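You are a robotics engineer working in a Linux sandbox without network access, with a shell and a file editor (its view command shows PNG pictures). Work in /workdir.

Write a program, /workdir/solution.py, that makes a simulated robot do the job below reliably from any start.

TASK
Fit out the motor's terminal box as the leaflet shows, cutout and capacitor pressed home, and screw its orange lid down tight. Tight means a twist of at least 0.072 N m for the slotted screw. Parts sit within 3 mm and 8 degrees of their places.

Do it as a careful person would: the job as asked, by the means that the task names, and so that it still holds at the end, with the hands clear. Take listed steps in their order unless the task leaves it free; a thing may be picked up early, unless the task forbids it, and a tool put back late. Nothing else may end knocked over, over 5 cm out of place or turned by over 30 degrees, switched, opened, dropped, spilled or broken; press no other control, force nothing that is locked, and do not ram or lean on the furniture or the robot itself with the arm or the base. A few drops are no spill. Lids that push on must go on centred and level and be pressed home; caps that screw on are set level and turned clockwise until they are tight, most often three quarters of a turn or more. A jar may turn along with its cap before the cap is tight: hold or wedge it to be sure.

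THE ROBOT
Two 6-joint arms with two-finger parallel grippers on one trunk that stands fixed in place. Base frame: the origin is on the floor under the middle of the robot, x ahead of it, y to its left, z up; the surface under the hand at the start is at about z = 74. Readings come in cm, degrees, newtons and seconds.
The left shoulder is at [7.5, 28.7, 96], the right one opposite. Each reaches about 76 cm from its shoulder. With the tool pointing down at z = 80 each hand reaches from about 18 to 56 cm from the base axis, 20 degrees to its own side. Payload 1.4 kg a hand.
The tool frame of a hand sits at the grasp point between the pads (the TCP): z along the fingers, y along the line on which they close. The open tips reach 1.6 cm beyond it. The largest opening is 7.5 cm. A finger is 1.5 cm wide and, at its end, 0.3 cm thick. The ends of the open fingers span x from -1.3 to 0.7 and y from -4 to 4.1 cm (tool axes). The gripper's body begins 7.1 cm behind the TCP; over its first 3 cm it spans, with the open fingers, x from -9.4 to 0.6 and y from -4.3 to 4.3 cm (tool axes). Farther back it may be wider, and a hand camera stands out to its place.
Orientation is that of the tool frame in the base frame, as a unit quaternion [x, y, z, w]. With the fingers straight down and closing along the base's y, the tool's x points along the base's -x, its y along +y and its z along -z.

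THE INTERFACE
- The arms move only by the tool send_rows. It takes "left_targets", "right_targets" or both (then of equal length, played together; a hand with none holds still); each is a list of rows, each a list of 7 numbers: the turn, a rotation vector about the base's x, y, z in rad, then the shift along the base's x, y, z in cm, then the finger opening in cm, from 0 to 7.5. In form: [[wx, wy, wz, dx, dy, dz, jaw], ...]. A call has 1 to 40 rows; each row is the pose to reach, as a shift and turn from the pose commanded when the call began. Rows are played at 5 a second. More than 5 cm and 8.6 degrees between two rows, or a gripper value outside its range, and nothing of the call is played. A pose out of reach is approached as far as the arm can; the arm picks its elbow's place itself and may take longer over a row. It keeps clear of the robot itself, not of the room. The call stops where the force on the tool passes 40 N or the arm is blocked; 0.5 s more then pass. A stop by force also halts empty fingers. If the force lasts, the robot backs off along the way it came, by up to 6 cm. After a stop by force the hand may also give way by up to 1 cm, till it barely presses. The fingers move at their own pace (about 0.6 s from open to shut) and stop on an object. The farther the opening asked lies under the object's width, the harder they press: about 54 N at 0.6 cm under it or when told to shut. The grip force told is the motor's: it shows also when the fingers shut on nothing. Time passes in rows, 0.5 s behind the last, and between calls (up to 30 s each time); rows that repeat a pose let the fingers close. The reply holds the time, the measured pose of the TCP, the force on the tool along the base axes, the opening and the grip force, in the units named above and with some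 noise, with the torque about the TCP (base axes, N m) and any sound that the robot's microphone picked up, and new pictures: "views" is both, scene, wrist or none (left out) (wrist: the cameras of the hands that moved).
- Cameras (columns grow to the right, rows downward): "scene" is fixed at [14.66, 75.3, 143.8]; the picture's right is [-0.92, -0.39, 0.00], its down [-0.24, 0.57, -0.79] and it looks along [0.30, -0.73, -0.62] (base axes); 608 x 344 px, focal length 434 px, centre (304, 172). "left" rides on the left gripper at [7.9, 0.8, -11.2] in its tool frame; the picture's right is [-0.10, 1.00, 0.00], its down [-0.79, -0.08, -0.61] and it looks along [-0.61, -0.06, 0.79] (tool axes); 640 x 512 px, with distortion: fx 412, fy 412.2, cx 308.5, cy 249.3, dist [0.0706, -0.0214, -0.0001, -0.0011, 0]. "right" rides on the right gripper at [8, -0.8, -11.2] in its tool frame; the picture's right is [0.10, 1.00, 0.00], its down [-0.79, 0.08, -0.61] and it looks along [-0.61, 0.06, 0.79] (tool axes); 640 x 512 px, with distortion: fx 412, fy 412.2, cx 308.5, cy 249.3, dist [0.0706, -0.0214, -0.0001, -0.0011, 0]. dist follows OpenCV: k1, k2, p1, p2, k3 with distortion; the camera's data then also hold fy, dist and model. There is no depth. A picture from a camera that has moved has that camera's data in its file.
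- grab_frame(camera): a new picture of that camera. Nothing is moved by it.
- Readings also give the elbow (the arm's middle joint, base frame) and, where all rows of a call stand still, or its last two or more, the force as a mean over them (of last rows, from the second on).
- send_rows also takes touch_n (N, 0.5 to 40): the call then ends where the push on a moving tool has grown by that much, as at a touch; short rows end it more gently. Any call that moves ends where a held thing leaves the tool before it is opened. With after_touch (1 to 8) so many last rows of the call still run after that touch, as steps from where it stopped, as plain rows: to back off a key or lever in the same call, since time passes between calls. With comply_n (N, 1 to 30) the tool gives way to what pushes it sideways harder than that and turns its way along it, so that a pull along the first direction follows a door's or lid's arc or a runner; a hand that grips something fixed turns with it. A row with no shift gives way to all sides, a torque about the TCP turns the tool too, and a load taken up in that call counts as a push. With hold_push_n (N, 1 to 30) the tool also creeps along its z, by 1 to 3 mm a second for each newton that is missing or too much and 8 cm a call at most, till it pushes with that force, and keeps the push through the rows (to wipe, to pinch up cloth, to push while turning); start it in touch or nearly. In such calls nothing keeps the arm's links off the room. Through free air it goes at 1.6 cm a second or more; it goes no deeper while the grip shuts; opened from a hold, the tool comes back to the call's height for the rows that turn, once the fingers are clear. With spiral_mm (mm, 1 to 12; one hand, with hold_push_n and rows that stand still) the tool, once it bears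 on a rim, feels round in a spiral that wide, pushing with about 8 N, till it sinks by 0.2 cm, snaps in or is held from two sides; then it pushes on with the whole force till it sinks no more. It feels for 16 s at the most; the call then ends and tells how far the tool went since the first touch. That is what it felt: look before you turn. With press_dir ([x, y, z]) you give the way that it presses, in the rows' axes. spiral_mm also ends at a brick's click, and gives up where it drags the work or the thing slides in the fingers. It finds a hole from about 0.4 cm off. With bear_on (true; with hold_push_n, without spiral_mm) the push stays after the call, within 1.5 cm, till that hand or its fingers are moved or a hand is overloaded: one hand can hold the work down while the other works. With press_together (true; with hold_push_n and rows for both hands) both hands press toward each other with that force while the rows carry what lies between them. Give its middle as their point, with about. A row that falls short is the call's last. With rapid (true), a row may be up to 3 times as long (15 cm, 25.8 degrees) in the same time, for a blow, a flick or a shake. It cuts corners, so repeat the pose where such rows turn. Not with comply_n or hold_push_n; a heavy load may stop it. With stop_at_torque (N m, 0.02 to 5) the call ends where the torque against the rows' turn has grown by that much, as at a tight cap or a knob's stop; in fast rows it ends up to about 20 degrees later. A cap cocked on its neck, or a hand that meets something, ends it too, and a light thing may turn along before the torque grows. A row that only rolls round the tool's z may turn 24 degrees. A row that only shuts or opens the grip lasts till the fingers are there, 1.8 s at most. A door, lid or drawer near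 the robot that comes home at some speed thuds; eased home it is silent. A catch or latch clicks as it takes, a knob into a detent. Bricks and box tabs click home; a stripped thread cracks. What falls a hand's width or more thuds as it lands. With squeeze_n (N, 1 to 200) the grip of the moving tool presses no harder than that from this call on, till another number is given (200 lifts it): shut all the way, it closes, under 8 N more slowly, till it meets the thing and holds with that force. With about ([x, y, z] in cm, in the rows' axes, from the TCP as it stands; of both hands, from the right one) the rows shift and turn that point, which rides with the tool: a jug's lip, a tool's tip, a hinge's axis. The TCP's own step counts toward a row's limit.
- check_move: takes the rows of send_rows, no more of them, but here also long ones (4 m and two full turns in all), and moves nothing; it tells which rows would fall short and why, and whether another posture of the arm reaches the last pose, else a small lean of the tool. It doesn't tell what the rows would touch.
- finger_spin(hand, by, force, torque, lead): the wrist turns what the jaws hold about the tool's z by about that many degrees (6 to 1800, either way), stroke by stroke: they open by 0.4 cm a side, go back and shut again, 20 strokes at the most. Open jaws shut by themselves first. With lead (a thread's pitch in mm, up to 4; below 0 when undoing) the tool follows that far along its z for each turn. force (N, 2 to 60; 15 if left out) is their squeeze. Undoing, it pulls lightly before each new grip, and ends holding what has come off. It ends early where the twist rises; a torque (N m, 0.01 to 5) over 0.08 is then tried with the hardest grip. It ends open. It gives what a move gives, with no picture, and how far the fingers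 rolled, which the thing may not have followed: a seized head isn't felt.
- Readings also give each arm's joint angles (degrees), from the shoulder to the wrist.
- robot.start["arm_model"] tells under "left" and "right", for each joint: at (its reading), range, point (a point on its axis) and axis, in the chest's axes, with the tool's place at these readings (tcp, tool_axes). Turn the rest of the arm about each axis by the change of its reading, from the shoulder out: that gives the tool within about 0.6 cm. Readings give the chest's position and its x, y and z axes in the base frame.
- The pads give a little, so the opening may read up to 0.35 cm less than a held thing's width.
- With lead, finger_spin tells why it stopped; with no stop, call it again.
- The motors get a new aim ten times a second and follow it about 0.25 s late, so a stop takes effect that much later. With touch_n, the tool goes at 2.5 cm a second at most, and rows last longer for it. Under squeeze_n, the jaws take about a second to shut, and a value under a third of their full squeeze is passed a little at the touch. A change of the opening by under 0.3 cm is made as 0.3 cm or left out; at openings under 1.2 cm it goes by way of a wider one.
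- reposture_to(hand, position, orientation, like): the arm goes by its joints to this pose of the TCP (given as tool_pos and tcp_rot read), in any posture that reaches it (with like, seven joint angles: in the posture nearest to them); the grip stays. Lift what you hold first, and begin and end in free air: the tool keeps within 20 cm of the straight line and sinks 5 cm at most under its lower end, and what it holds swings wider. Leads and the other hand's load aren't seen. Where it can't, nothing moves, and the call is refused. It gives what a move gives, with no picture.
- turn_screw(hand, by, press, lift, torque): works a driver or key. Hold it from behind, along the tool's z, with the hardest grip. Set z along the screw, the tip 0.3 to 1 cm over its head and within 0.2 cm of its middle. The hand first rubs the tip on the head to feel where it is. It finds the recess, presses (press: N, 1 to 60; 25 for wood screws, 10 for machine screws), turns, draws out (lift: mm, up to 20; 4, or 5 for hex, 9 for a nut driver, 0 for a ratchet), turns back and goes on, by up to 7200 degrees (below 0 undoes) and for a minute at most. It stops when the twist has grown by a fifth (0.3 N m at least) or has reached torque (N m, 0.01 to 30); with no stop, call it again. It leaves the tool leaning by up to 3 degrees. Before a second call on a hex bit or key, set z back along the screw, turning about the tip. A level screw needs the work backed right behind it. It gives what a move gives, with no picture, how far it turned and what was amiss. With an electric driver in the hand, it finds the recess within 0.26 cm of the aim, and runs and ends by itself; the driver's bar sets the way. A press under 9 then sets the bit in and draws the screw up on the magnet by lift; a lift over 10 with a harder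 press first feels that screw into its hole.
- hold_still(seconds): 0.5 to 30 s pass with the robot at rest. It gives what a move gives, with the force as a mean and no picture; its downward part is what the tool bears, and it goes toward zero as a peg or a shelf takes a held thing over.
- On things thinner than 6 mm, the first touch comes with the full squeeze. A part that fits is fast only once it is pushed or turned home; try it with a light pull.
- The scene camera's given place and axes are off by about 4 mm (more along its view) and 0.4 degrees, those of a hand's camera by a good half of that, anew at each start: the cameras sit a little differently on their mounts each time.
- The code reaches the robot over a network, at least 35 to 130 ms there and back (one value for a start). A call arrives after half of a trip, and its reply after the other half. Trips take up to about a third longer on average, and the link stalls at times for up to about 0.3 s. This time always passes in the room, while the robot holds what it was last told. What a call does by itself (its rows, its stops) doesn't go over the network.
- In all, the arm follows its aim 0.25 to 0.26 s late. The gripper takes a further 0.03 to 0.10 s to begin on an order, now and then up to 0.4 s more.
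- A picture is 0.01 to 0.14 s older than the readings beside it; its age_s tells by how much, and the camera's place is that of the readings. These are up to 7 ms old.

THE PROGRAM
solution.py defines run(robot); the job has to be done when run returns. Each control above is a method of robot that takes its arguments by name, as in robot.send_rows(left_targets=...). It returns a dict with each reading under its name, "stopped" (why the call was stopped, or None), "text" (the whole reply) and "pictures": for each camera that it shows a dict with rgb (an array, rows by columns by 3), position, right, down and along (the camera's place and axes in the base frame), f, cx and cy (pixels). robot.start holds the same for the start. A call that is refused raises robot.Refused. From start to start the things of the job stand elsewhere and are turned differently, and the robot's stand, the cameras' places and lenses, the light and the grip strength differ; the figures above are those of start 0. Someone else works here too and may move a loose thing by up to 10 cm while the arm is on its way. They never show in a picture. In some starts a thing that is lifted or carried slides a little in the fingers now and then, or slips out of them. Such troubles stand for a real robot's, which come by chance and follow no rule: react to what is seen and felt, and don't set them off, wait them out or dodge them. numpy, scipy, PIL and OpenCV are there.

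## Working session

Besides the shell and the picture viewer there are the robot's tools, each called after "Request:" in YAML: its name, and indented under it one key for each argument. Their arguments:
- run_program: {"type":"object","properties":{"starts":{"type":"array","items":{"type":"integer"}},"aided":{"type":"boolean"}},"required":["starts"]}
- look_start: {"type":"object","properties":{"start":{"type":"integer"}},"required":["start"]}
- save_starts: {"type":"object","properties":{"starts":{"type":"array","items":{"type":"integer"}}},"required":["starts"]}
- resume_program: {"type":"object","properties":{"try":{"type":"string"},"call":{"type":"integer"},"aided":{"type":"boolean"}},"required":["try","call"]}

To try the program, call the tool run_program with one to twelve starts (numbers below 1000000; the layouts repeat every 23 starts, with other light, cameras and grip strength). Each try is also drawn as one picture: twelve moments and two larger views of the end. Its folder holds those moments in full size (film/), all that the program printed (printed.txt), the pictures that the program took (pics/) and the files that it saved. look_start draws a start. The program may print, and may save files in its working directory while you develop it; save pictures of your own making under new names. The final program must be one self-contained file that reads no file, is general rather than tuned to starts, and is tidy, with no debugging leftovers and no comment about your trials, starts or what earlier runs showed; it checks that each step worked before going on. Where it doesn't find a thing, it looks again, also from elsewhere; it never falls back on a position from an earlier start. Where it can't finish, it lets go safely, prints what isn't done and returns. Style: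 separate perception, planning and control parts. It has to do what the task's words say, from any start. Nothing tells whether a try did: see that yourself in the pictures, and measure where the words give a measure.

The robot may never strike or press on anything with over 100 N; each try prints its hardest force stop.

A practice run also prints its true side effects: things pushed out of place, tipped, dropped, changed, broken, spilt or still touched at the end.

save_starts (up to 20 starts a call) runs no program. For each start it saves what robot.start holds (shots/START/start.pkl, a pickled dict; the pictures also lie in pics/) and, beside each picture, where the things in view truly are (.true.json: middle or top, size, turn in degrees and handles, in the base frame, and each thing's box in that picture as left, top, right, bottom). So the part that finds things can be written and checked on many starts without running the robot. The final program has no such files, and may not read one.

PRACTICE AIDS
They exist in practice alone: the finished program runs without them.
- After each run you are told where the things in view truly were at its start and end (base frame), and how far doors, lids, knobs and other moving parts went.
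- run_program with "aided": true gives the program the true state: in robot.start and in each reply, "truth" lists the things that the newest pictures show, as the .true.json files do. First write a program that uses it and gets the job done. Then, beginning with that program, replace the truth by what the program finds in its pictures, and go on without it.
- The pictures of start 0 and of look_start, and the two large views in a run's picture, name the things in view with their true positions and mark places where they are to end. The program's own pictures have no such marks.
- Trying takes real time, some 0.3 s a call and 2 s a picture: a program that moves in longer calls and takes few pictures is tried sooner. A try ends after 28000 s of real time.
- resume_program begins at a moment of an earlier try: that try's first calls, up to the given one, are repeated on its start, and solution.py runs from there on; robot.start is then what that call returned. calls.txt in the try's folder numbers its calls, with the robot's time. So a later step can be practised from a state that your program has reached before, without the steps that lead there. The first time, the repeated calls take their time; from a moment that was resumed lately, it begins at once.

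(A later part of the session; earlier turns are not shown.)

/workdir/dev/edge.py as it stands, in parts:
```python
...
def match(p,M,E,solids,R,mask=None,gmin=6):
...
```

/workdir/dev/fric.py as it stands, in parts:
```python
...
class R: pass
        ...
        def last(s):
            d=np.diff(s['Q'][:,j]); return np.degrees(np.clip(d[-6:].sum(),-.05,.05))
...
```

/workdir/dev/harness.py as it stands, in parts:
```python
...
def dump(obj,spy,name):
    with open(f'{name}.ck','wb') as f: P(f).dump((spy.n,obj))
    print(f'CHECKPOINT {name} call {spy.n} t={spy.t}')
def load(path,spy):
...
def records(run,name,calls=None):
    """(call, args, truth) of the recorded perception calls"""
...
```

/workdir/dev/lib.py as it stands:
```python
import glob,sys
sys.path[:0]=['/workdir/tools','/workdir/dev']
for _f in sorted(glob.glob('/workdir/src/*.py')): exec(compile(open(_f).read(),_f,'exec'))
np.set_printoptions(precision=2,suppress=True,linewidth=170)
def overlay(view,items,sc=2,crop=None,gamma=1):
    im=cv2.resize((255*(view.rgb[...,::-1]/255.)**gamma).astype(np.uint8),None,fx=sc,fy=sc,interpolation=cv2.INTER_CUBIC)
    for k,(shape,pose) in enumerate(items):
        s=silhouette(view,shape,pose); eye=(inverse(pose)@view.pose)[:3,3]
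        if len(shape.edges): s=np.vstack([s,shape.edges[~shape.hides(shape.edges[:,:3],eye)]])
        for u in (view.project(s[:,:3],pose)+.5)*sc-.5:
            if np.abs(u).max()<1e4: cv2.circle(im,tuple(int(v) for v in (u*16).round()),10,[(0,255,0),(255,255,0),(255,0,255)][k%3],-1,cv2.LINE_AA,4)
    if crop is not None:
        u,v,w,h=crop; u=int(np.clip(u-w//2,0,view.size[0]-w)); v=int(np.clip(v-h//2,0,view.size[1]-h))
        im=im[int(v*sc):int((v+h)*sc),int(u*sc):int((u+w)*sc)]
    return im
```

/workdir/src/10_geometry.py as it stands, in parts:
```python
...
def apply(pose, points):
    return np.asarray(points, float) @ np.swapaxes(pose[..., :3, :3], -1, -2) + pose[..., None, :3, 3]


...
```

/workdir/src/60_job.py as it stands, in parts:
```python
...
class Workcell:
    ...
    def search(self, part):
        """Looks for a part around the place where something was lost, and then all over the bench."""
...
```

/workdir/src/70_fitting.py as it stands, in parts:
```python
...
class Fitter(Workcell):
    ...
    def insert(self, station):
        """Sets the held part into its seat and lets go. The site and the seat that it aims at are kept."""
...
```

```bash
cd /workdir && cat src/25_parts.py && grep -n "FINGER\|TIP_Z\|SHANK\|HEAD\|LID_PLATE" src/20_shapes.py src/10_geometry.py | head -40 && cat dev/short.py && cat tools/screwstats.py
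```

```text
# ======================================================================================
# The parts: how they rest, how they are held and where they belong in the box's frame.
# ======================================================================================

FLAT_RESTS = [np.eye(3), ry(90), rx(90), rx(180)]


class Part:
    """A hold is (closing axis, width, points of the part that may lie between the pads); a mark is
    (point, normal, colour); areas bound the part's size in a picture, in square cm. For each of its rests,
    the detours list those in which it may be set down to be gripped anew."""

    def __init__(self, name, shape, areas, marks, rests, holds, pads, seat, turns=(0, 180), feet=0.0, detours=None):
        self.name, self.shape, self.areas, self.marks, self.holds, self.pads = name, shape, areas, marks, holds, pads
        self.detours = detours or [range(rest + 1) for rest in range(len(rests))]
        self.rests = [frame(r, (0, 0, TABLE_Z + feet - (shape.points @ r[2]).min())) for r in rests]
        self.seats = [frame(rz(turn), seat) for turn in turns]
        self.low, self.high = shape.points.min(0), shape.points.max(0)
        self.radius = np.linalg.norm(self.high - self.low) / 2

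    def resting(self, rest, place, yaw):
        return frame(rz(yaw), (place[0], place[1], 0)) @ self.rests[rest]

    def yaw_range(self, rest):
        """After how many degrees about the vertical the resting part looks the same."""
        return 360 // len(self.seats) if abs(self.rests[rest][2, 2]) > 0.9 else 360


def face_marks(half, top, others, places):
    """Marks on the six faces of a brick; those along its y have several."""
    marks = [(side * half[1] * Y, side * Y, others) for side in (-1, 1)]
    for normal, colour in ((Z, top), (-Z, others), (X, others), (-X, others)):
        marks += [(normal * half + y * Y, normal, colour) for y in places]
    return marks


def cutout_marks():
    pins = [((0, y, -1.08) + 0.17 * normal, normal, "brass") for y in (-0.5, 0.5) for normal in (X, -X, Y, -Y, -Z)]
    return face_marks((0.8, 1.0, 0.65), "white", "black", (-0.4, 0, 0.4)) + pins


def capacitor_marks():
    marks = [(1.5 * ry(turn) @ Z + y * Y, ry(turn) @ Z, "white") for turn in (-60, 0, 60) for y in (-2, 2)]
    for side, colour in ((-1, "black"), (1, "white")):
        marks += [((x, 2.9 * side, z), side * Y, colour) for x in (-0.15, 0.15) for z in (-0.6, -0.3, 0)]
    return marks


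SMALL_PADS = [(-0.15, 0.75), (0.0, 1.05), (0.1, 1.3)]
BLOCK = Part("terminal block", block_shape(), (3, 14), face_marks((0.8, 1.9, 0.75), "brass", "white", (-1.5, 0, 1.5)),
             FLAT_RESTS, [(Y, 3.8, [(0, 0, 0)]), (X, 1.6, [(0, 0, 0)]), (Z, 1.5, [(0, 0, 0)])],
             SMALL_PADS, PEGS + (0, 0, 0.75))
CUTOUT = Part("thermal cutout", cutout_shape(), (1.6, 8), cutout_marks(),
              FLAT_RESTS + [ry(37)], [(Y, 2.0, [0.1 * Z, -0.2 * Z]), (X, 1.6, [0.1 * Z, -0.2 * Z])],
              SMALL_PADS, SOCKET + (0, 0, 0.65), detours=[(0, 4), (1, 4), (0, 2), (1, 3, 4), (4,)])
CAPACITOR = Part("capacitor", capacitor_shape(), (7, 30), capacitor_marks(),
                 [np.eye(3)], [(ry(roll) @ X, 2.9, [0 * Y, -0.4 * Y, 0.4 * Y]) for roll in (0, -12, 12, -24, 24, -36, 36)],
                 [(-0.25, 0.85), (-0.2, 1.05)], CLIPS + (0, 0.24, 1.48), turns=(0,), feet=-0.08)
GROMMET = Part("grommet", grommet_shape(), (1.6, 8), face_marks((0.71, 0.7, 0.94), "black", "black", (-0.3, 0, 0.3)),
               FLAT_RESTS, [(Y, 1.4, [(0, 0, 0.1)]), (X, 2.1, [(0, 0, 0.1)])],
               SMALL_PADS, (0, BOX_WALL / 2 - BOX_Y, -0.96))
LID = Part("lid", lid_shape(), (35, 260), [],
           [np.eye(3)], [(X, 2 * HOOD_X, [(0, y, 1.9) for y in (0, -1.5, 1.5)])],
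           [(-0.3, 0.5), (0.0, 1.0)], (0, 0, 0), feet=LID_LIP)
SCREW = Part("screw", screw_shape(), (0.25, 2.2), [],
             [ry(79.5), rx(180)], [(Y, 0.88, [HEAD_HEIGHT / 2 * Z]), (ry(10.5) @ Z, 1.8, [-0.56 * Z])],
             [(-0.1, 1.25), (0.15, 1.25)], (0, 0, 0), turns=range(0, 360, 10), detours=[(0,), (0,)])
FITTINGS = (BLOCK, CUTOUT, CAPACITOR, GROMMET)
PARTS = FITTINGS + (LID, SCREW)


@functools.lru_cache(maxsize=None)
def closed_box(slip, side=0, end=0):
    """The lid, which sits this far along the box's y, with one long wall and one end wall under it: -1, 1 or none."""
    solids, edges = list(LID.shape.solids), [LID.shape.edges]
    if side:
        solids += [cuboid(*sorted(side * (BOX_X - depth) for depth in (0, 0.1)), -BOX_Y, BOX_Y, -BOX_HEIGHT, 0) - slip * Y]
        edges += [line((side * BOX_X, -BOX_Y, 0), (side * BOX_X, BOX_Y, 0), 0.3)]
        edges += [label_edges(0.2) - np.r_[slip * Y, 0, 0, 0]] if side < 0 else []
    if end:
        solids += [cuboid(-BOX_X, BOX_X, *sorted(end * (BOX_Y - depth) for depth in (0, 0.1)), -BOX_HEIGHT, 0) - slip * Y]
        edges += [line((-BOX_X, end * BOX_Y, 0), (BOX_X, end * BOX_Y, 0), 0.3)]
    return Shape(solids, edges, 0.3)


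class Seating:
    """How a part goes in. By heights above its seat: where it is stopped (each with the least and the greatest
    miss that ends there), below which it is surely in, down to where a trial is commanded, from where it is
    lowered, and down to where the fingers have room. Then the push that it gets while held (N), whether it has to
    snap home, and how exactly it has to be set along the box's y, where nothing guides it."""

    def __init__(self, ledges, inside, trial, above, release=0.0, push=3.0, snaps=False, slack=np.inf):
        self.ledges, self.inside, self.trial, self.above, self.release = ledges, inside, trial, above, release
        self.push, self.snaps, self.slack = push, snaps, slack


ANY_MISS = (0.075, np.inf)
SCREW_LEDGES = {SHANK_LENGTH: (0.19, np.inf), SHANK_LENGTH - LID_PLATE: (0.1, 0.25)}
SEATINGS = {
    BLOCK: Seating({1.1: ANY_MISS}, 0.5, 0.45, 3.2, push=6),
    CUTOUT: Seating({0.6: ANY_MISS}, 0.33, -0.05, 3.1, push=18, snaps=True),
    CAPACITOR: Seating({1.6: ANY_MISS}, 1.2, 0.75, 3.0, release=0.8, push=0, snaps=True, slack=0.1),
    GROMMET: Seating({1.9: ANY_MISS, 1.6: ANY_MISS}, 1.25, 0.95, 3.0, push=9),
    LID: Seating({LID_LIP: ANY_MISS}, 0.2, -0.3, 3.0, slack=0.06),
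    SCREW: Seating(SCREW_LEDGES, 0.84, 0.6, 3.0, release=0.7, push=0),
}
LID_PLAY, SCREW_STANDS, SCREW_SEATED, THREAD_PITCH = 0.12, 0.56, 0.05, 0.08
SCREW_TURN = 360 * (SCREW_STANDS - SCREW_SEATED) / THREAD_PITCH
src/20_shapes.py:124:FINGER = np.array([(1.5, -0.52, 0.57, 0.25), (0.1, -1.85, 0.6, 0.49), (-1.3, -3.06, 0.6, 0.75), (-5.0, -5.7, 0.6, 2.3)])
src/20_shapes.py:125:FINGER_ROOT = np.array([FINGER[-1], (-7.1, -9.2, 0.7, 2.7)])
src/20_shapes.py:126:TIP_Z, FULL_OPENING = FINGER[0, 0], 7.5
src/20_shapes.py:134:def finger_shape(opening, sections=FINGER):
src/20_shapes.py:179:LID_PLATE, LID_TOP, LID_LIP, HOOD_X, HOOD_Y = 0.4, 3.06, 0.4, 2.86, 4.575
src/20_shapes.py:184:    edges = [circle(x, y, LID_PLATE, 0.283, 16) for x, y, _ in HOLES]
src/20_shapes.py:185:    edges += [line((-2.4, y, LID_PLATE), (2.4, y, LID_PLATE)) for y in (-HOOD_Y, HOOD_Y)]
src/20_shapes.py:186:    return Shape([cuboid(-5.215, 5.215, -6.415, 6.415, 0, LID_PLATE), hood], edges, 0.3)
src/20_shapes.py:189:HEAD_RADIUS, HEAD_HEIGHT, SHANK_RADIUS, SHANK_LENGTH = 0.4, 0.33, 0.24, 1.46
src/20_shapes.py:193:    head = rod(2, (0, 0, 0), (0, HEAD_RADIUS), (HEAD_HEIGHT - 0.05, HEAD_RADIUS), (HEAD_HEIGHT, HEAD_RADIUS - 0.05))
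src/20_shapes.py:194:    shank = rod(2, (0, 0, 0), (-SHANK_LENGTH, 0.19), (0.07 - SHANK_LENGTH, SHANK_RADIUS), (0, SHANK_RADIUS))
src/20_shapes.py:198:HEAD = Shape(screw_shape().solids[:1], [], 0.06)
from full import *
def few(self, degrees):
    self.site.sight(); self.commands = self.site.pose @ self.tools
    for _ in range(4): self.stroke()
    return True
Driver.tighten=few
_hh=lib.head_height
lib.head_height=lambda *a:(_hh(*a),0.0)[1]
Spy.cap=2700
import re,glob,sys,collections
stats=collections.Counter()
for f in sorted(glob.glob('/workdir/runs/0[67]*_start*/log.txt')):
    run=f.split('/')[3]
    if int(run[:3])<int(sys.argv[1]): continue
    L=open(f).read().split('\n'); i=0
    while i<len(L):
        m=re.match(r'picked screw (\w+) w([\d.]+) lean (-?\d+)/(-?\d+) cost ([\d.]+)',L[i])
        if m and any(' aim ' in l for l in L[i+1:i+4]):
            j=i+1; ev=[]; n=0; last=''
            while j<len(L) and not re.search(r'PLAN|=====',L[j]):
                if ' aim ' in L[j]: n+=1; last=re.search(r'off \[(.*?)\]',L[j]).group(1)
                if 'TROUBLE' in L[j]: ev.append(L[j].split('TROUBLE')[1][:50])
                if 'thud' in L[j]: ev.append('thud')
                if 'seated None' in L[j]: ev.append('None')
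                j+=1
            k=('graze' if int(m.group(4))<0 else 'top', 'bad' if ev else 'ok'); stats[k]+=1
            if ev: print(run,m.group(1),m.group(3),m.group(4),n,last,ev)
        i+=1
print(stats)
```

```bash
cd /workdir && cat dev/full.py dev/harness.py; python tools/screwstats.py 68 | tail -40
```

```text
import builtins, io
LOG=open('log.txt','w',buffering=1); say=builtins.print
def logprint(*a,**k):
    k.pop('file',None); k.pop('flush',None); say(*a,file=LOG,**k)
from tracer import *
import tracer, harness
for m in (lib,tracer,harness): m.print=logprint
print=logprint
def stamp(): return f'[{S.spy.n} t={S.spy.t:.0f}]'
def near(part,p):
    t=sorted(S.spy.true(KEY[part]),key=lambda t:np.linalg.norm(np.array(t['centre'][:2])-p[:2]))
    return t and (np.round(t[0]['centre'],1).tolist(),t[0]['tilt'],t[0]['yaw'])
after(Hand,'dip',lambda r,h,p,hi,lo:None)
def on_plan(mv,c,th,goals):
    if mv is None: return print(stamp(),'PLAN none',th.part.name,th.pose[:2,3])
    T=th.pose@mv.tool
    if mv.stroke is not None: return print(stamp(),'PLAN RAKE',th.part.name,th.pose[:2,3],mv.hand,f'cost {mv.cost:.1f} slack {c.clutter.slack} lean {lean(T)} stroke',mv.stroke,'tip',apply(T,[TIP_Z*Z])[0],'true',near(th.part,th.pose[:3,3]))
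    print(stamp(),'PLAN',th.part.name,th.pose[:2,3],'rest',th.rest,f'score {th.score:.2f}',mv.hand,'final' if mv.final else f'stop {mv.target.pose[:2,3]}',f'lean {lean(T)} cost {mv.cost:.1f}',f'ASKEW tilt {np.degrees(np.arcsin(T[2,1])):.0f} yaw {wrap(heading(T[:3,1])-heading((th.pose@inverse(mv.grip))[:3,1])):.0f} o {mv.opening:.1f}' if mv.askew else '','true',near(th.part,th.pose[:3,3]))
after(Fitter,'plan',on_plan)
def on_tips(r,v,t):
    print('  tips',None if r is None else apply(inverse(v.tool),[r[:3,3]])[0])
    save_overlay(f'{S.spy.n}_tips',v,[(t.part.shape,t.pose if r is None else r)],t.pose[:3,3],160,3)
after(lib,'find_at_fingertips',on_tips)
after(Fitter,'target',lambda r,c,mv,g:print('  grip change',tw(c.load.grip@inverse(mv.grip))[:3].round(),(c.load.grip-mv.grip)[:3,3],'goal' if r else 'NO GOAL'))
after(Fitter,'centre_capacitor',lambda r,c,s:print(stamp(),'centred'))
after(Fitter,'put_down',lambda r,c,s=None:print(stamp(),'put down',c.loose[-1].pose[:2,3]))
after(Fitter,'press_home',lambda r,c,p,s:print(stamp(),'pressed',r))
after(Workcell,'inspect',lambda r,c,t:r or print(stamp(),'LOST',t.part.name,t.pose[:2,3],near(t.part,t.pose[:3,3])))
after(Workcell,'take_stock',lambda r,c,g,w,*a:print(stamp(),'stock',[(t.part.name[-5:],t.pose[:2,3].round().tolist()) for t in r]))
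after(Covering,'set_on',lambda r,A,t:print('  on',tw(inverse(A.site.pose@A.seat)@A.hand.pose@A.load.grip)))
after(Covering,'offset',lambda r,A:print('  lid off',r))
def on_seated(r,v,part,pose,screens):
    print(stamp(),'seated',None if r is None else tw(inverse(pose)@r),truth(part))
    save_overlay(f'{S.spy.n}_seated',v,[(part.shape,pose if r is None else r)],pose[:3,3],200,2)
after(lib,'find_seated',on_seated)
def on_side(r,v,lid):
    print(stamp(),'lid_on_box',None if r is None else tw(r),truth(LID)); save_overlay(f'{S.spy.n}_side',v,[(LID.shape,lid)]+([(WALLS,lid@inverse(r))] if r is not None else []))
after(lib,'lid_on_box',on_side)
def on_head(r,v,hole,scr):
    print(stamp(),'head',r,truth(SCREW)); save_overlay(f'{S.spy.n}_head',v,[(HEAD,hole@shift(z=r or 0))],hole[:3,3],120,3)
after(lib,'head_height',on_head)
after(Driver,'take_hold',lambda r,d:print(f' {S.spy.n} hold',d.miss(),d.hand.opening,f'{d.site.fit.share:.2f}',end=''))
after(Driver,'stroke',lambda r,d:print(' ->',r,[(t[2],int(t[4])) for t in truth(SCREW)]))
after(lib,'plan_strokes',lambda r,*a:print(stamp(),'STROKES',r and (r[0],5*len(r[1]),lean(r[1][0]))))
after(Hand,'look',lambda v,h:setattr(v,'call',S.spy.n))
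REC=open('records.pkl','wb')
def record(name):
    f=getattr(lib,name)
    def g(*a):
        b=io.BytesIO(); Light(b).dump((a,S.spy.truth)); pickle.dump((name,S.spy.n,b.getvalue()),REC); REC.flush()
        return f(*a)
    setattr(lib,name,g)
for _n in ('find_at_fingertips','lid_on_box','find_seated','head_height','find_again','fit_held'): record(_n)
TROUBLES=[]
_init=Trouble.__init__
def tinit(s,*a):
    _init(s,*a); print(stamp(),'TROUBLE',*a); TROUBLES.append(f'{S.spy.n}:{str(a[0])[:44]}')
    if hasattr(S,'view'): cv2.imwrite(f'{S.spy.n}_trouble.jpg',S.view.rgb[...,::-1])
Trouble.__init__=tinit
def checkpoint(c,spy,name):
    c.truth=[t for t in [*getattr(c,'truth',[]),*spy.all.values()] if name=='survey' or 'motor' in t['name']]
    if name!='survey': c.views=list(c.lenses().values()); c.sightings={}
    dump(c,spy,name)
def run(robot,stop=99):
    try:
        spy,c=revive(robot); out=[]; t0=time.process_time()
        for k,(name,step,needed) in enumerate(c.steps()):
            if k<c.done or k>=stop: continue
            print(stamp(),'=====',name)
            try: step(); out.append(f'{k}:{spy.t:.0f}')
            except Trouble as e:
                out.append(f'FAIL {name}: {e}'); c.withdraw()
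                if needed: break
            c.done=k+1; checkpoint(c,spy,'survey' if k==0 else f's{k}')
        c.withdraw()
    except Exception: say(traceback.format_exc(limit=-3))
    say(' '.join(out),f'cpu {time.process_time()-t0:.0f}'); say(len(TROUBLES),TROUBLES[:8]); spy.save()
import lib, pickle, io, os, time, json
from lib import *
class Spy:
    """wraps the robot: counts calls, logs replies, keeps the truth"""
    cap=6000
    def __init__(s,robot,n=0):
        s.r=robot; s.start=robot.start; s.n=n; s.log=[]; s.Refused=robot.Refused; s.truth=robot.start.get('truth'); s.t=robot.start.get('time',0); s.last=robot.start; s.tag=''; s.all={}
    def __getattr__(s,k):
        f=getattr(s.r,k)
        def call(**kw):
            if s.t>Spy.cap: raise TimeoutError(f'cap at {s.t}')
            r=f(**kw); s.n+=1
            if r.get('pictures') and 'truth' in r: s.truth=r['truth']; s.all.update({(t['name'],tuple(np.round(t['centre']))):t for t in s.truth})
            s.t=r.get('time',s.t); s.last=r
            extra=note(r)
            if extra and k!='grab_frame': print(f'  [{s.n} t={s.t}] {extra[:260]}')
            q={a:b for a,b in r.items() if a not in ('pictures','truth')}
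            s.log.append((s.n,k,kw,q,s.tag))
            return r
        return call
    def save(s): pickle.dump(s.log,open('spy.pkl','wb'))
    def true(s,name): return [t for t in s.truth or [] if name in t['name']]
def note(r):
    return ' | '.join(l for l in r['text'].split('\n') if l.strip() and not any(l.startswith(p) for p in ('time:','left_','right_','chest','stops so far','left joints','right joints')))
BYNAME={p.name:p for p in PARTS}
class P(pickle.Pickler):
    def persistent_id(s,o): return 'robot' if isinstance(o,Spy) else o.name if isinstance(o,Part) else None
def dump(obj,spy,name):
    with open(f'{name}.ck','wb') as f: P(f).dump((spy.n,obj))
    print(f'CHECKPOINT {name} call {spy.n} t={spy.t}')
def load(path,spy):
    class U(pickle.Unpickler):
        def persistent_load(s,i): return spy if i=='robot' else BYNAME[i]
    n,obj=U(open(path,'rb')).load()
    if spy: spy.n=n
    for k,v in dict(lid_slip=0.0,astray=False,impostors=[]).items(): obj.__dict__.setdefault(k,v)
    cl=getattr(obj,'clutter',None)
    if cl is not None and 'known' in cl.__dict__: cl.explained={MOTOR: cl.__dict__.pop('known')}
    return obj
def spylog(run):
    L=pickle.load(open(f'/workdir/runs/{run}/spy.pkl','rb'))
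    for e in L:
        for p in e[3].get('pictures',{}).values(): p['rgb']=cv2.imdecode(p['rgb'],1)
    return L
def save_overlay(name,view,items,centre=None,size=200,sc=3):
    crop=None if centre is None else (*view.project(np.array([centre]))[0],size,size)
    cv2.imwrite(f'{name}.jpg',overlay(view,items,sc if crop else 1,crop,.65))
def true_box(spy):
    m=spy.true('motor')[0]; return frame(rz(m['yaw']+90),[*m['centre'][:2],88.6])@shift(0,.9,0)
def resume(robot,path):
    spy=Spy(robot); c=load(path,spy)
    for h in c.hands.values(): h.take(spy.start)
    return spy,c
def checkpoints():
    import glob,re
    out=[]
    for p in sorted(glob.glob('/workdir/runs/*/printed.txt')+glob.glob('/workdir/runs/*/log.txt'),reverse=True):
        if int(p.split('/')[-2][:3])>=53:
            for name,n,t in re.findall(r'CHECKPOINT (\S+) call (\d+) t=([\d.]+)',open(p).read()):
                if os.path.exists(os.path.dirname(p)+'/'+name+'.ck'): out.append((p.split('/')[-2],name,int(n),float(t)))
    return out
def surveyed(n):
    r=[c for c in checkpoints() if c[0].endswith(f'_start{n}') and c[1]=='survey'][0]; return load(f'/workdir/runs/{r[0]}/survey.ck',None)
def matching(robot):
    for r,name,n,t in sorted(checkpoints(),key=lambda c:abs(c[3]-robot.start['time']))[:6]:
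        c=load(f'/workdir/runs/{r}/{name}.ck',None)
        if all(np.allclose(h.reply[k+'_tool_pos'],robot.start[k+'_tool_pos'],atol=.4) for k,h in c.hands.items()): return f'/workdir/runs/{r}/{name}.ck'
SHAPES={'BOX':BOX,'CLOSED':closed_box(0.0),'WALLS':WALLS,'HEAD':HEAD,**{p.name+' shape':p.shape for p in PARTS}}
class Light(pickle.Pickler):
    def persistent_id(s,o):
        if isinstance(o,Part): return ('part',o.name)
        if isinstance(o,Shape): return next((('shape',k) for k,v in SHAPES.items() if v is o),None)
        if isinstance(o,View) and hasattr(o,'call'): return ('view',{k:v for k,v in o.__dict__.items() if k not in('rgb','blind')})
@functools.lru_cache(None)
def pic_files(run):
    calls=[int(l.split()[0]) for l in open(f'/workdir/runs/{run}/calls.txt') if 'grab_frame' in l]
    files=sorted((p for p in glob.glob(f'/workdir/runs/{run}/pics/*.png') if not os.path.basename(p).startswith('000')),key=lambda p:int(os.path.basename(p).split('_')[0]))
    return dict(zip(calls[::-1],files[::-1]))
def rebuild_view(run,d):
    v=View.__new__(View); v.__dict__.update(d); v.rgb=cv2.imread(pic_files(run)[v.call])[...,::-1].copy()
    v.blind=v.paint(finger_shape(v.opening,np.vstack([FINGER,FINGER_ROOT[1:]])),v.tool,3); v.blind[BODY_ROW:]=True
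    return v
def records(run,name,calls=None):
    """(call, args, truth) of the recorded perception calls"""
    class U(pickle.Unpickler):
        def persistent_load(s,i): return BYNAME[i[1]] if i[0]=='part' else SHAPES[i[1]] if i[0]=='shape' else rebuild_view(run,i[1])
    with open(f'/workdir/runs/{run}/records.pkl','rb') as f:
        while True:
            try: k,n,blob=pickle.load(f)
            except EOFError: return
            if k==name and (calls is None or n in calls): yield (n,*U(io.BytesIO(blob)).load())
def view_at(run,n,c,opening=7.5):
    p=pic_files(run)[n][:-3]+'json'; d=json.load(open(p)); d['rgb']=cv2.imread(p[:-4]+'png')[...,::-1]
    h=c.hands['left' if 'left' in p else 'right']; v=View(d); v.read=h.told.solve(v.pose@inverse(CAMERA_MOUNT[h.name])); v.hand,v.opening=h.name,opening
    return h.place(v)
070_start80 right 39 -40 7 0.89 0.06 0.61 ['None', 'None', 'None', 'None', 'None', ' the screw is not in its place', ' no screw was found']
074_start111 right -39 40 11 -0.08  0.09  1.15 ['None', 'None', 'None', 'None', 'None', ' the screw is not in its place']
074_start95 left 39 -40 12  0.81 -0.35  1.63 [' stopped in row 14 (left hand): the held thing lef']
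075_start128 left 39 -40 8 -0.05  0.08  1.22 [' the screw has slid too far in the fingers', ' stopped in row 4 (left hand): the held thing left']
075_start135 left -39 40 7  0.13 -0.03  0.73 ['thud', 'None', 'None', 'None']
077_start140 left -39 40 42 -0.08 -0.18  1.9  [' the screw does not go in', ' stopped in row 17 (left hand): the held thing lef', 'None', 'None', 'None', 'None']
077_start141 left 39 -40 7  0.14 -0.03  0.71 ['thud']
077_start152 right -34 45 12 -0.04 -0.13  0.77 [' stopped in row 3 (right hand): the held thing lef', 'None', 'None', 'None']
077_start152 right -34 45 7 -0.04 -0.01  1.07 ['None', 'None', 'None', ' the screw is not in its place', ' no screw was found']
Counter({('top', 'ok'): 115, ('graze', 'ok'): 25, ('top', 'bad'): 5, ('graze', 'bad'): 4})
```

```bash
cd /workdir && cat dev/tracer.py && grep -n "set screw 1" -A 32 runs/077_start152/log.txt | cut -c1-230
```

```text
from harness import *
import traceback
def tw(P): t=twist(P); return np.r_[np.degrees(t[:3]),t[3:]]
def lean(P): return int(np.degrees(np.arccos(-P[2,2]))*(1 if P[2,0]>0 else -1))
KEY={BLOCK:'block',CUTOUT:'cutout',CAPACITOR:'capac',GROMMET:'grommet',LID:'lid',SCREW:'slotted'}
S=type('S',(),{})(); S.pics=True; S.verbose=True
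def truth(part):
    m=[t for t in S.c.truth if 'motor' in t['name']][0]; B=frame(rz(m['yaw']+90),[*m['centre'][:2],88.6])@shift(0,.9,0)
    return [(*apply(inverse(B),[t['centre']])[0].round(1).tolist(),t['tilt'],wrap(t['yaw']-m['yaw'])) for t in S.spy.true(KEY[part]) if t['centre'][2]>80]
def after(owner,name,fn):
    f=getattr(owner,name)
    def g(*a,**k):
        r=f(*a,**k); fn(r,*a,**k); return r
    setattr(owner,name,g)
def keep(r,h): S.view=r
after(Hand,'look',keep)
def on_sight(r,A):
    v=S.view; f=fit_held(v,A.load.part,A.load.grip,A.site.screens())
    if S.verbose: print(f'  {S.spy.n} aim',getattr(S,'aim',0),'off',A.offset(),f'site {A.site.fit.share:.2f} part {f.share:.2f}',(inverse(v.tool)@f.pose)[[0,2],3],*truth(A.load.part)[-1:])
    if S.pics: save_overlay(f'{S.spy.n}_{KEY[A.load.part]}',v,[(A.site.shape,A.site.pose),(A.load.part.shape,v.tool@A.load.grip)],(v.tool@A.load.grip)[:3,3],200,2)
after(Approach,'sight',on_sight)
after(Doubt,'aim',lambda r,*a:setattr(S,'aim',r))
after(Hand,'bear',lambda r,h,p,pt,n,rows=2:S.verbose and rows==2 and print(f'  bear {n}',(h.pose-p)[:3,3],h.force))
def on_again(r,v,t):
    print(' again',None if r is None else tw(inverse(t.pose)@r)[2:])
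    if S.pics: save_overlay(f'{S.spy.n}_pre',v,[(t.part.shape,t.pose if r is None else r)],t.pose[:3,3],200,2)
after(lib,'find_again',on_again)
def on_pick(r,c,t,mv):
    print(f'picked {t.part.name} {mv.hand} w{mv.width} lean {lean(t.pose@mv.tool)}/{lean(mv.target.pose@mv.tool)} cost {mv.cost:.1f}',inverse(mv.tool)[:3,3],c.load.grip[:3,3],c.load.hand.opening)
    if S.pics: save_overlay(f'{S.spy.n}_held',S.view,[(t.part.shape,S.view.tool@c.load.grip)],(S.view.tool@c.load.grip)[:3,3],200,2)
after(Fitter,'pick',on_pick)
def revive(robot):
    if robot.start['time']<1: spy=Spy(robot); c=Job(spy); c.done=0
    else: spy,c=resume(robot,matching(robot)); c.__dict__.setdefault('done',1)
    for k,v in Job(spy).__dict__.items(): c.__dict__.setdefault(k,v)
    S.spy,S.c=spy,c
    return spy,c
def truth(part):
    m=[t for t in [*getattr(S.c,'truth',[]),*S.spy.all.values()] if 'motor' in t['name']][-1]; B=frame(rz(m['yaw']+90),[*m['centre'][:2],88.6])@shift(0,.9,0)
    return [(*apply(inverse(B),[t['centre']])[0].round(1).tolist(),t['tilt'],wrap(t['yaw']-m['yaw'])) for t in S.spy.true(KEY[part]) if t['centre'][2]>80]
_truth=truth
def truth(part):
    try: return _truth(part)
    except IndexError: return []
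98:[322 t=547] ===== set screw 1
99-[324 t=551] PLAN screw [ 43.85 -11.6 ] rest 0 score 0.81 right stop [ 37.74 -10.73] lean 15 cost 13.8  true ([44.0, -11.1, 74.4], 79, 70.0)
100- again [-0.08 -0.03 -0.07  0.07]
101-  tips [-0.27  0.13  1.25]
102-picked screw right w0.88 lean 15/15 cost 13.8 [-0.26 -0.    1.24] [-0.3   0.03  1.25] 0.77
103-  grip change [ 0.  0. -0.] [-0.03  0.03  0.01] goal
104-[341 t=593] put down [ 37.7  -10.71]
105-[345 t=597] PLAN screw [ 37.77 -10.57] rest 0 score 1.00 right final lean -39 cost 9.3  true ([38.3, -10.4, 74.3], 80, 86.0)
106- again [-0.09 -0.18  0.04  0.28]
107-  tips [-0.14  0.12  1.53]
108-  tips [ 0.11 -0.06  1.32]
109-picked screw right w0.88 lean -39/40 cost 9.3 [ 0.04 -0.    1.38] [0.09 0.01 1.41] 0.77
110-  grip change [-0. -0. -0.] [0.05 0.01 0.04] goal
111-  361 aim [ 0.02  0.   -0.02] off [-0.07 -0.08  3.12] site 1.00 part 0.98 [0.17 1.46] (-4.4, -5.4, 2.8, 1, 69.0)
112-  363 aim [ 0.02  0.   -0.02] off [ 0.02 -0.01  2.28] site 0.97 part 0.98 [0.17 1.46] (-4.3, -5.4, 2.0, 1, 68.0)
113-  365 aim [ 0.02  0.   -0.02] off [-0.34 -0.56  2.1 ] site 0.99 part 0.93 [0.17 1.46] (-4.7, -6.0, 1.8, 2, 68.0)
114-  367 aim [ 0.02  0.   -0.02] off [-0.47 -0.2   1.59] site 0.99 part 0.91 [0.17 1.46] (-4.8, -5.6, 1.3, 2, 67.0)
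115-  369 aim [ 0.01 -0.01  0.12] off [-0.01 -0.1   2.21] site 0.98 part 0.95 [0.17 1.46] (-4.3, -5.5, 1.9, 2, 68.0)
116-  371 aim [ 0.01 -0.01  0.12] off [ 0.07 -0.07  0.96] site 0.97 part 0.93 [0.09 1.41] (-4.2, -5.4, 0.6, 2, 68.0)
117-  373 aim [ 0.01 -0.01  0.12] off [ 0.   -0.06  0.72] site 0.98 part 0.87 [0.16 1.46] (-4.2, -5.4, 0.4, 0, 68.0)
118-[378 t=660] seated [-0.96 -0.79 -0.05  0.05 -0.01 -0.21] [(-4.2, -5.4, 0.4, 0, 68.0)]
119-CHECKPOINT s6 call 378 t=659.8
120-[378 t=660] ===== set screw 2
121-[383 t=673] PLAN screw [ 32.53 -23.63] rest 0 score 0.80 right stop [ 37.74 -10.73] lean 10 cost 15.2  true ([33.1, -24.1, 74.4], 79, -21.0)
122- again [ 0.15  0.11  0.08 -0.24]
123-  tips [-0.19  0.67  1.2 ]
124-  tips [-0.06  0.55  1.23]
125-picked screw right w1.8 lean 9/10 cost 15.2 [-0.08  0.55  1.15] [-0.1   0.48  1.25] 1.72
126-  grip change [ 0. -0. -0.] [-0.02 -0.07  0.1 ] goal
127-[402 t=714] put down [ 37.67 -10.72]
128-[406 t=717] PLAN screw [ 37.58 -10.62] rest 0 score 1.00 right final lean -39 cost 9.3  true ([38.2, -10.5, 74.3], 80, 85.0)
129- again [-0.32 -0.14  0.07  0.  ]
130-  tips [0.05 0.   1.37]
```

```bash
cd /workdir && cat > tools/relstats.py <<'EOF'
import re,glob,sys,collections, numpy as np
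rows=[]
for f in sorted(glob.glob('/workdir/runs/*_start*/log.txt')):
    run=f.split('/')[3]
    if int(run[:3])<int(sys.argv[1]): continue
    L=open(f).read().split('\n')
    for i,l in enumerate(L):
        m=re.match(r'picked screw (\w+) w([\d.]+) lean (-?\d+)/(-?\d+) cost ([\d.]+) \[.*?\] \[(.*?)\] ([\d.]+)',l)
        if m and any(' aim ' in l for l in L[i+1:i+4]):
            j=i+1; ev=[]; n=0; last=None; seat=None
            while j<len(L) and not re.search(r'PLAN|=====',L[j]):
                a=re.search(r'aim (\[.*?\]|0) off \[(.*?)\].*?part [\d.]+ \[(.*?)\] ?(\(.*\))?',L[j])
                if a: n+=1; last=a
                if 'TROUBLE' in L[j]: ev.append(L[j].split('TROUBLE')[1][:30])
                if 'thud' in L[j]: ev.append('thud')
                if 'seated None' in L[j]: ev.append('None')
                j+=1
            aim=[float(x) for x in last.group(1).strip('[]').split()] if last.group(1)!='0' else [0,0,0]
            off=[float(x) for x in last.group(2).split()]
            t=eval(last.group(4)) if last.group(4) else None
            g=[float(x) for x in m.group(6).split()]
            rows.append((run,int(m.group(3)),int(m.group(4)),g[0],g[2],float(m.group(7)),n,off[2],aim[2],t and t[2],t and t[3],ev))
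for r in rows:
    if len(sys.argv)>2 or r[-1] or (r[9] is not None and r[9]!=0.4): print(*r)
print(len(rows), collections.Counter((r[2]>0,r[9]) for r in rows))
import pickle; pickle.dump(rows,open('/workdir/tmp/rel.pkl','wb'))
EOF
python tools/relstats.py 73
```

```text
074_start111 -39 40 0.08 1.41 0.75 11 1.15 0.45 0.9 2 ['None', 'None', 'None', 'None', 'None', ' the screw is not in its place']
074_start111 -39 40 0.18 1.34 0.75 9 0.96 0.03 0.8 1 []
074_start111 -39 40 0.09 1.39 0.75 21 1.02 0.24 0.6 1 []
074_start92 -39 40 0.17 1.38 0.74 10 0.65 -0.09 0.6 1 []
074_start92 -39 40 0.05 1.37 0.78 9 0.76 0.1 0.5 1 []
074_start93 -39 40 0.11 1.32 0.76 7 0.88 -0.03 0.6 3 []
074_start93 -39 40 0.22 1.38 0.76 7 0.81 0.01 0.6 1 []
074_start95 39 -40 -0.24 1.5 0.75 12 1.63 -0.19 1.3 4 [' stopped in row 14 (left hand)']
074_start96 -39 40 0.15 1.41 0.75 7 0.78 0.06 0.5 1 []
074_start96 -39 40 0.12 1.26 0.78 8 0.76 0.35 0.5 2 []
074_start97 -39 40 0.19 1.32 0.76 7 0.88 0.12 0.6 1 []
074_start98 -39 40 0.23 1.38 0.77 7 0.81 0.22 0.6 3 []
074_start98 -39 40 0.08 1.46 0.77 9 0.67 -0.04 0.5 1 []
074_start99 -39 40 0.14 1.31 0.76 7 1.24 0.4 0.8 3 []
075_start126 -39 40 0.18 1.38 0.77 7 0.75 0.02 0.6 2 []
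075_start126 -39 40 -0.01 1.53 0.77 7 0.83 0.17 0.6 4 []
075_start126 -34 45 0.05 1.37 0.77 10 0.71 0.16 0.5 1 []
075_start128 -39 40 0.11 1.38 0.76 7 0.74 0.08 0.5 4 []
075_start128 39 -40 -0.24 1.49 0.76 8 1.22 0.03 0.4 0 [' the screw has slid too far in', ' stopped in row 4 (left hand):']
075_start129 -39 40 0.05 1.36 0.77 7 0.72 0.07 0.5 1 []
075_start130 -39 40 0.1 1.42 0.76 13 0.69 0.03 0.5 3 []
075_start131 -39 40 0.2 1.32 0.76 7 0.95 0.33 0.5 3 []
075_start132 -39 40 0.11 1.36 0.75 7 0.77 0.14 0.5 3 []
075_start133 -39 40 0.13 1.45 0.77 7 0.72 -0.02 0.5 1 []
075_start135 -39 40 0.12 1.37 0.77 7 0.73 -0.01 0.6 4 ['thud', 'None', 'None', 'None']
077_start140 -39 40 0.01 1.32 0.75 42 1.9 0.45 1.3 20 [' the screw does not go in', ' stopped in row 17 (left hand)', 'None', 'None', 'None', 'None']
077_start141 -39 40 0.07 1.36 0.77 7 0.95 0.15 0.6 2 []
077_start141 39 -40 -0.38 1.39 0.77 7 0.71 -0.03 0.4 0 ['thud']
077_start152 -39 40 0.13 1.32 0.77 7 0.81 0.23 0.5 3 []
077_start152 -34 45 0.16 1.34 0.77 12 0.77 0.03 0.6 3 [' stopped in row 3 (right hand)', 'None', 'None', 'None']
077_start152 -34 45 -0.03 1.36 0.77 7 1.07 0.17 0.3 72 ['None', 'None', 'None', ' the screw is not in its place', ' no screw was found']
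077_start157 -39 40 0.12 1.29 0.78 7 0.87 0.03 0.7 3 []
077_start157 34 -45 -0.18 1.5 0.78 7 0.68 0.05 0.5 2 []
122 Counter({(True, 0.4): 62, (False, 0.4): 21, (True, 0.5): 12, (True, 0.6): 11, (True, None): 6, (True, 0.8): 2, (False, None): 2, (True, 0.9): 1, (False, 1.3): 1, (True, 1.3): 1, (True, 0.3): 1, (True, 0.7): 1, (False, 0.5): 1})
```

```bash
cd /workdir && cat > tools/relstats2.py <<'EOF'
import re,glob,sys,collections, numpy as np, pickle, io
sys.path.insert(0,'/workdir/dev')
class U(pickle.Unpickler):
    def persistent_load(s,i): return i
import lib
def truths(run):
    out={}
    with open(f'/workdir/runs/{run}/records.pkl','rb') as f:
        while True:
            try: k,n,blob=pickle.load(f)
            except EOFError: return out
            if k in('fit_held','find_seated'):
                a,t=U(io.BytesIO(blob)).load(); out[n]=(a,t)
rows=[]
for f in sorted(glob.glob('/workdir/runs/*_start*/log.txt')):
    run=f.split('/')[3]
    if not int(sys.argv[1])<=int(run[:3]): continue
    try: T=truths(run)
    except Exception as e: print(run,e); continue
    L=open(f).read().split('\n')
    for i,l in enumerate(L):
        m=re.match(r'picked screw (\w+) w([\d.]+) lean (-?\d+)/(-?\d+) cost ([\d.]+) \[.*?\] \[(.*?)\] ([\d.]+)',l)
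        if m and any(' aim ' in l for l in L[i+1:i+4]):
            j=i+1; ev=[]; n=0; last=None
            while j<len(L) and not re.search(r'PLAN|=====',L[j]):
                a=re.search(r'(\d+) aim (\[.*?\]|0) off \[(.*?)\]',L[j])
                if a: n+=1; last=a
                if 'TROUBLE' in L[j]: ev.append(L[j].split('TROUBLE')[1][:30])
                if 'thud' in L[j]: ev.append('thud')
                if 'seated None' in L[j]: ev.append('None')
                j+=1
            aim=[float(x) for x in last.group(2).strip('[]').split()] if last.group(2)!='0' else [0,0,0]
            off=[float(x) for x in last.group(3).split()]
            a,t=T.get(int(last.group(1)),(None,None))
            if not t: continue
            tool=a[0][1]['tool']; tip=lib.apply(tool,[[0,0,1.5]])[0]
            sc=[x for x in t if 'slotted' in x['name']]
            if not sc: continue
            s=min(sc,key=lambda x:np.linalg.norm(np.array(x['centre'])-tip))
            if np.linalg.norm(np.array(s['centre'])-tip)>2.5: continue
            g=[float(x) for x in m.group(6).split()]; ln=np.radians(int(m.group(4)))
            heel=(g[0]+0.52)*np.sin(ln)+(1.5-g[2])*np.cos(ln) if ln>0 else (0.57-g[0])*np.sin(-ln)+(1.5-g[2])*np.cos(ln)
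            rows.append((run,int(m.group(3)),int(m.group(4)),round(heel,2),float(m.group(7)),n,off[2],round(off[2]-aim[2],2),round(s['centre'][2]-88.6,2),s['tilt'],ev))
pickle.dump(rows,open('/workdir/tmp/rel.pkl','wb'))
for top in (True,False):
    R=[r for r in rows if (r[2]>0)==top]
    for z in sorted({r[8] for r in R}):
        S=[r for r in R if r[8]==z]
        print(top,z,len(S),'bad',sum(bool(r[-1]) for r in S),'heel',np.round(np.percentile([r[3] for r in S],[10,50,90]),2),'open',np.round(np.mean([r[4] for r in S]),3),'off',np.round(np.percentile([r[6] for r in S],[10,50,90]),2),'corr',np.round(np.percentile([r[7] for r in S],[10,50,90]),2))
EOF
python tools/relstats2.py 73; grep -c "did not close on the screw" runs/07[3-7]*/log.txt | grep -v ":0"; grep -h -B3 "did not close on the screw" runs/07[3-7]*/log.txt | cut -c1-160 | head -60
```

```text
True 0.4 57 bad 0 heel [0.38 0.45 0.54] open 0.759 off [0.68 0.77 0.94] corr [0.52 0.56 0.61]
True 0.5 16 bad 0 heel [0.46 0.49 0.58] open 0.766 off [0.68 0.74 0.8 ] corr [0.56 0.66 0.72]
True 0.6 11 bad 2 heel [0.48 0.54 0.59] open 0.763 off [0.73 0.81 0.95] corr [0.66 0.74 0.8 ]
True 0.7 2 bad 0 heel [0.58 0.61 0.64] open 0.77 off [0.88 0.9  0.92] corr [0.85 0.9  0.96]
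True 0.8 2 bad 0 heel [0.57 0.57 0.57] open 0.755 off [0.99 1.1  1.21] corr [0.85 0.88 0.92]
True 0.9 1 bad 1 heel [0.45 0.45 0.45] open 0.75 off [1.15 1.15 1.15] corr [0.7 0.7 0.7]
True 1.1 1 bad 1 heel [0.45 0.45 0.45] open 0.77 off [1.07 1.07 1.07] corr [0.9 0.9 0.9]
True 1.3 1 bad 1 heel [0.48 0.48 0.48] open 0.75 off [1.9 1.9 1.9] corr [1.45 1.45 1.45]
False 0.4 12 bad 1 heel [0.5  0.53 0.63] open 0.758 off [0.56 0.64 0.75] corr [0.56 0.6  0.64]
False 0.5 8 bad 0 heel [0.52 0.62 0.7 ] open 0.765 off [0.64 0.74 0.83] corr [0.58 0.7  0.75]
False 0.6 2 bad 1 heel [0.69 0.7  0.7 ] open 0.775 off [0.72 0.77 0.82] corr [0.75 0.78 0.81]
False 1.3 1 bad 1 heel [0.52 0.52 0.52] open 0.75 off [1.63 1.63 1.63] corr [1.82 1.82 1.82]
runs/074_start111/log.txt:7
runs/074_start93/log.txt:2
runs/074_start99/log.txt:2
runs/075_start126/log.txt:4
runs/075_start129/log.txt:2
runs/075_start132/log.txt:2
runs/075_start133/log.txt:2
runs/075_start135/log.txt:4
runs/076_start150/log.txt:4
runs/076_start158/log.txt:2
runs/077_start140/log.txt:2
runs/077_start141/log.txt:2
runs/077_start143/log.txt:4
runs/077_start144/log.txt:2
runs/077_start156/log.txt:2
runs/077_start157/log.txt:2
runs/077_start160/log.txt:2
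[745 t=1440] PLAN screw [46.64 -2.25] rest 0 score 0.80 left final lean 39 cost 11.2  true ([46.9, -2.6, 74.9], 180, -105.0)
 again [-0.27  0.18  0.55  0.29]
  tips [-0.26 -0.06  1.52]
[757 t=1470] TROUBLE the fingers did not close on the screw as they should
Trying again: the fingers did not close on the screw as they should.
--
  tips [0.12 0.21 1.32]
  tips [0.06 0.52 1.36]
  tips [0.25 0.6  1.2 ]
[818 t=1612] TROUBLE the fingers did not close on the screw as they should
Trying again: the fingers did not close on the screw as they should.
--
 again [-1.05  0.01  0.61  0.18]
  tips [-0.37 -0.12  1.44]
  tips [-0.45  0.13  1.37]
[1001 t=2029] TROUBLE the fingers did not close on the screw as they should
Trying again: the fingers did not close on the screw as they should.
--
 again [ 0.95  0.01 -0.05  1.28]
  tips [-0.52  0.12  1.1 ]
  tips [-0.02 -0.12  1.14]
[1114 t=2261] TROUBLE the fingers did not close on the screw as they should
--
[479 t=927] PLAN screw [32.74  6.44] rest 0 score 1.00 left final lean 39 cost 10.8  true ([33.2, 6.4, 74.3], 80, 113.0)
 again [-0.26  0.39  0.18  0.55]
  tips [-0.21  0.02  1.58]
[491 t=956] TROUBLE the fingers did not close on the screw as they should
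Trying again: the fingers did not close on the screw as they should.
--
 again [ 0.25  0.21 -0.42 -0.14]
  tips [-0.45 -0.08  1.37]
  tips [-0.21  0.06  1.58]
[520 t=1042] TROUBLE the fingers did not close on the screw as they should
Trying again: the fingers did not close on the screw as they should.
--
  tips [0.75 0.46 2.02]
  tips [0.28 0.42 1.9 ]
  tips [0.23 0.38 1.88]
[542 t=1041] TROUBLE the fingers did not close on the screw as they should
Trying again: the fingers did not close on the screw as they should.
--
  [559 t=1090.9] the right forearm leant on something, up to 8 N
  [560 t=1091.8] the right forearm leant on something, up to 8 N
  [561 t=1092.8] the right forearm leant on something, up to 6 N
[563 t=1095] TROUBLE the fingers did not close on the screw as they should
Trying again: the fingers did not close on the screw as they should.
--
 again [ 0.7  -0.3   0.1  -0.03]
  tips [ 0.31 -0.07  1.15]
  tips [-0.03 -0.05  1.44]
[411 t=784] TROUBLE the fingers did not close on the screw as they should
Trying again: the fingers did not close on the screw as they should.
--
 again [-0.22  0.16 -0.47 -0.17]
  tips [-0.45 -0.05  1.37]
  tips [-0.21  0.07  1.58]
[552 t=1026] TROUBLE the fingers did not close on the screw as they should
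Trying again: the fingers did not close on the screw as they should.
--
 again [ 0.29  0.23  0.13 -0.03]
```

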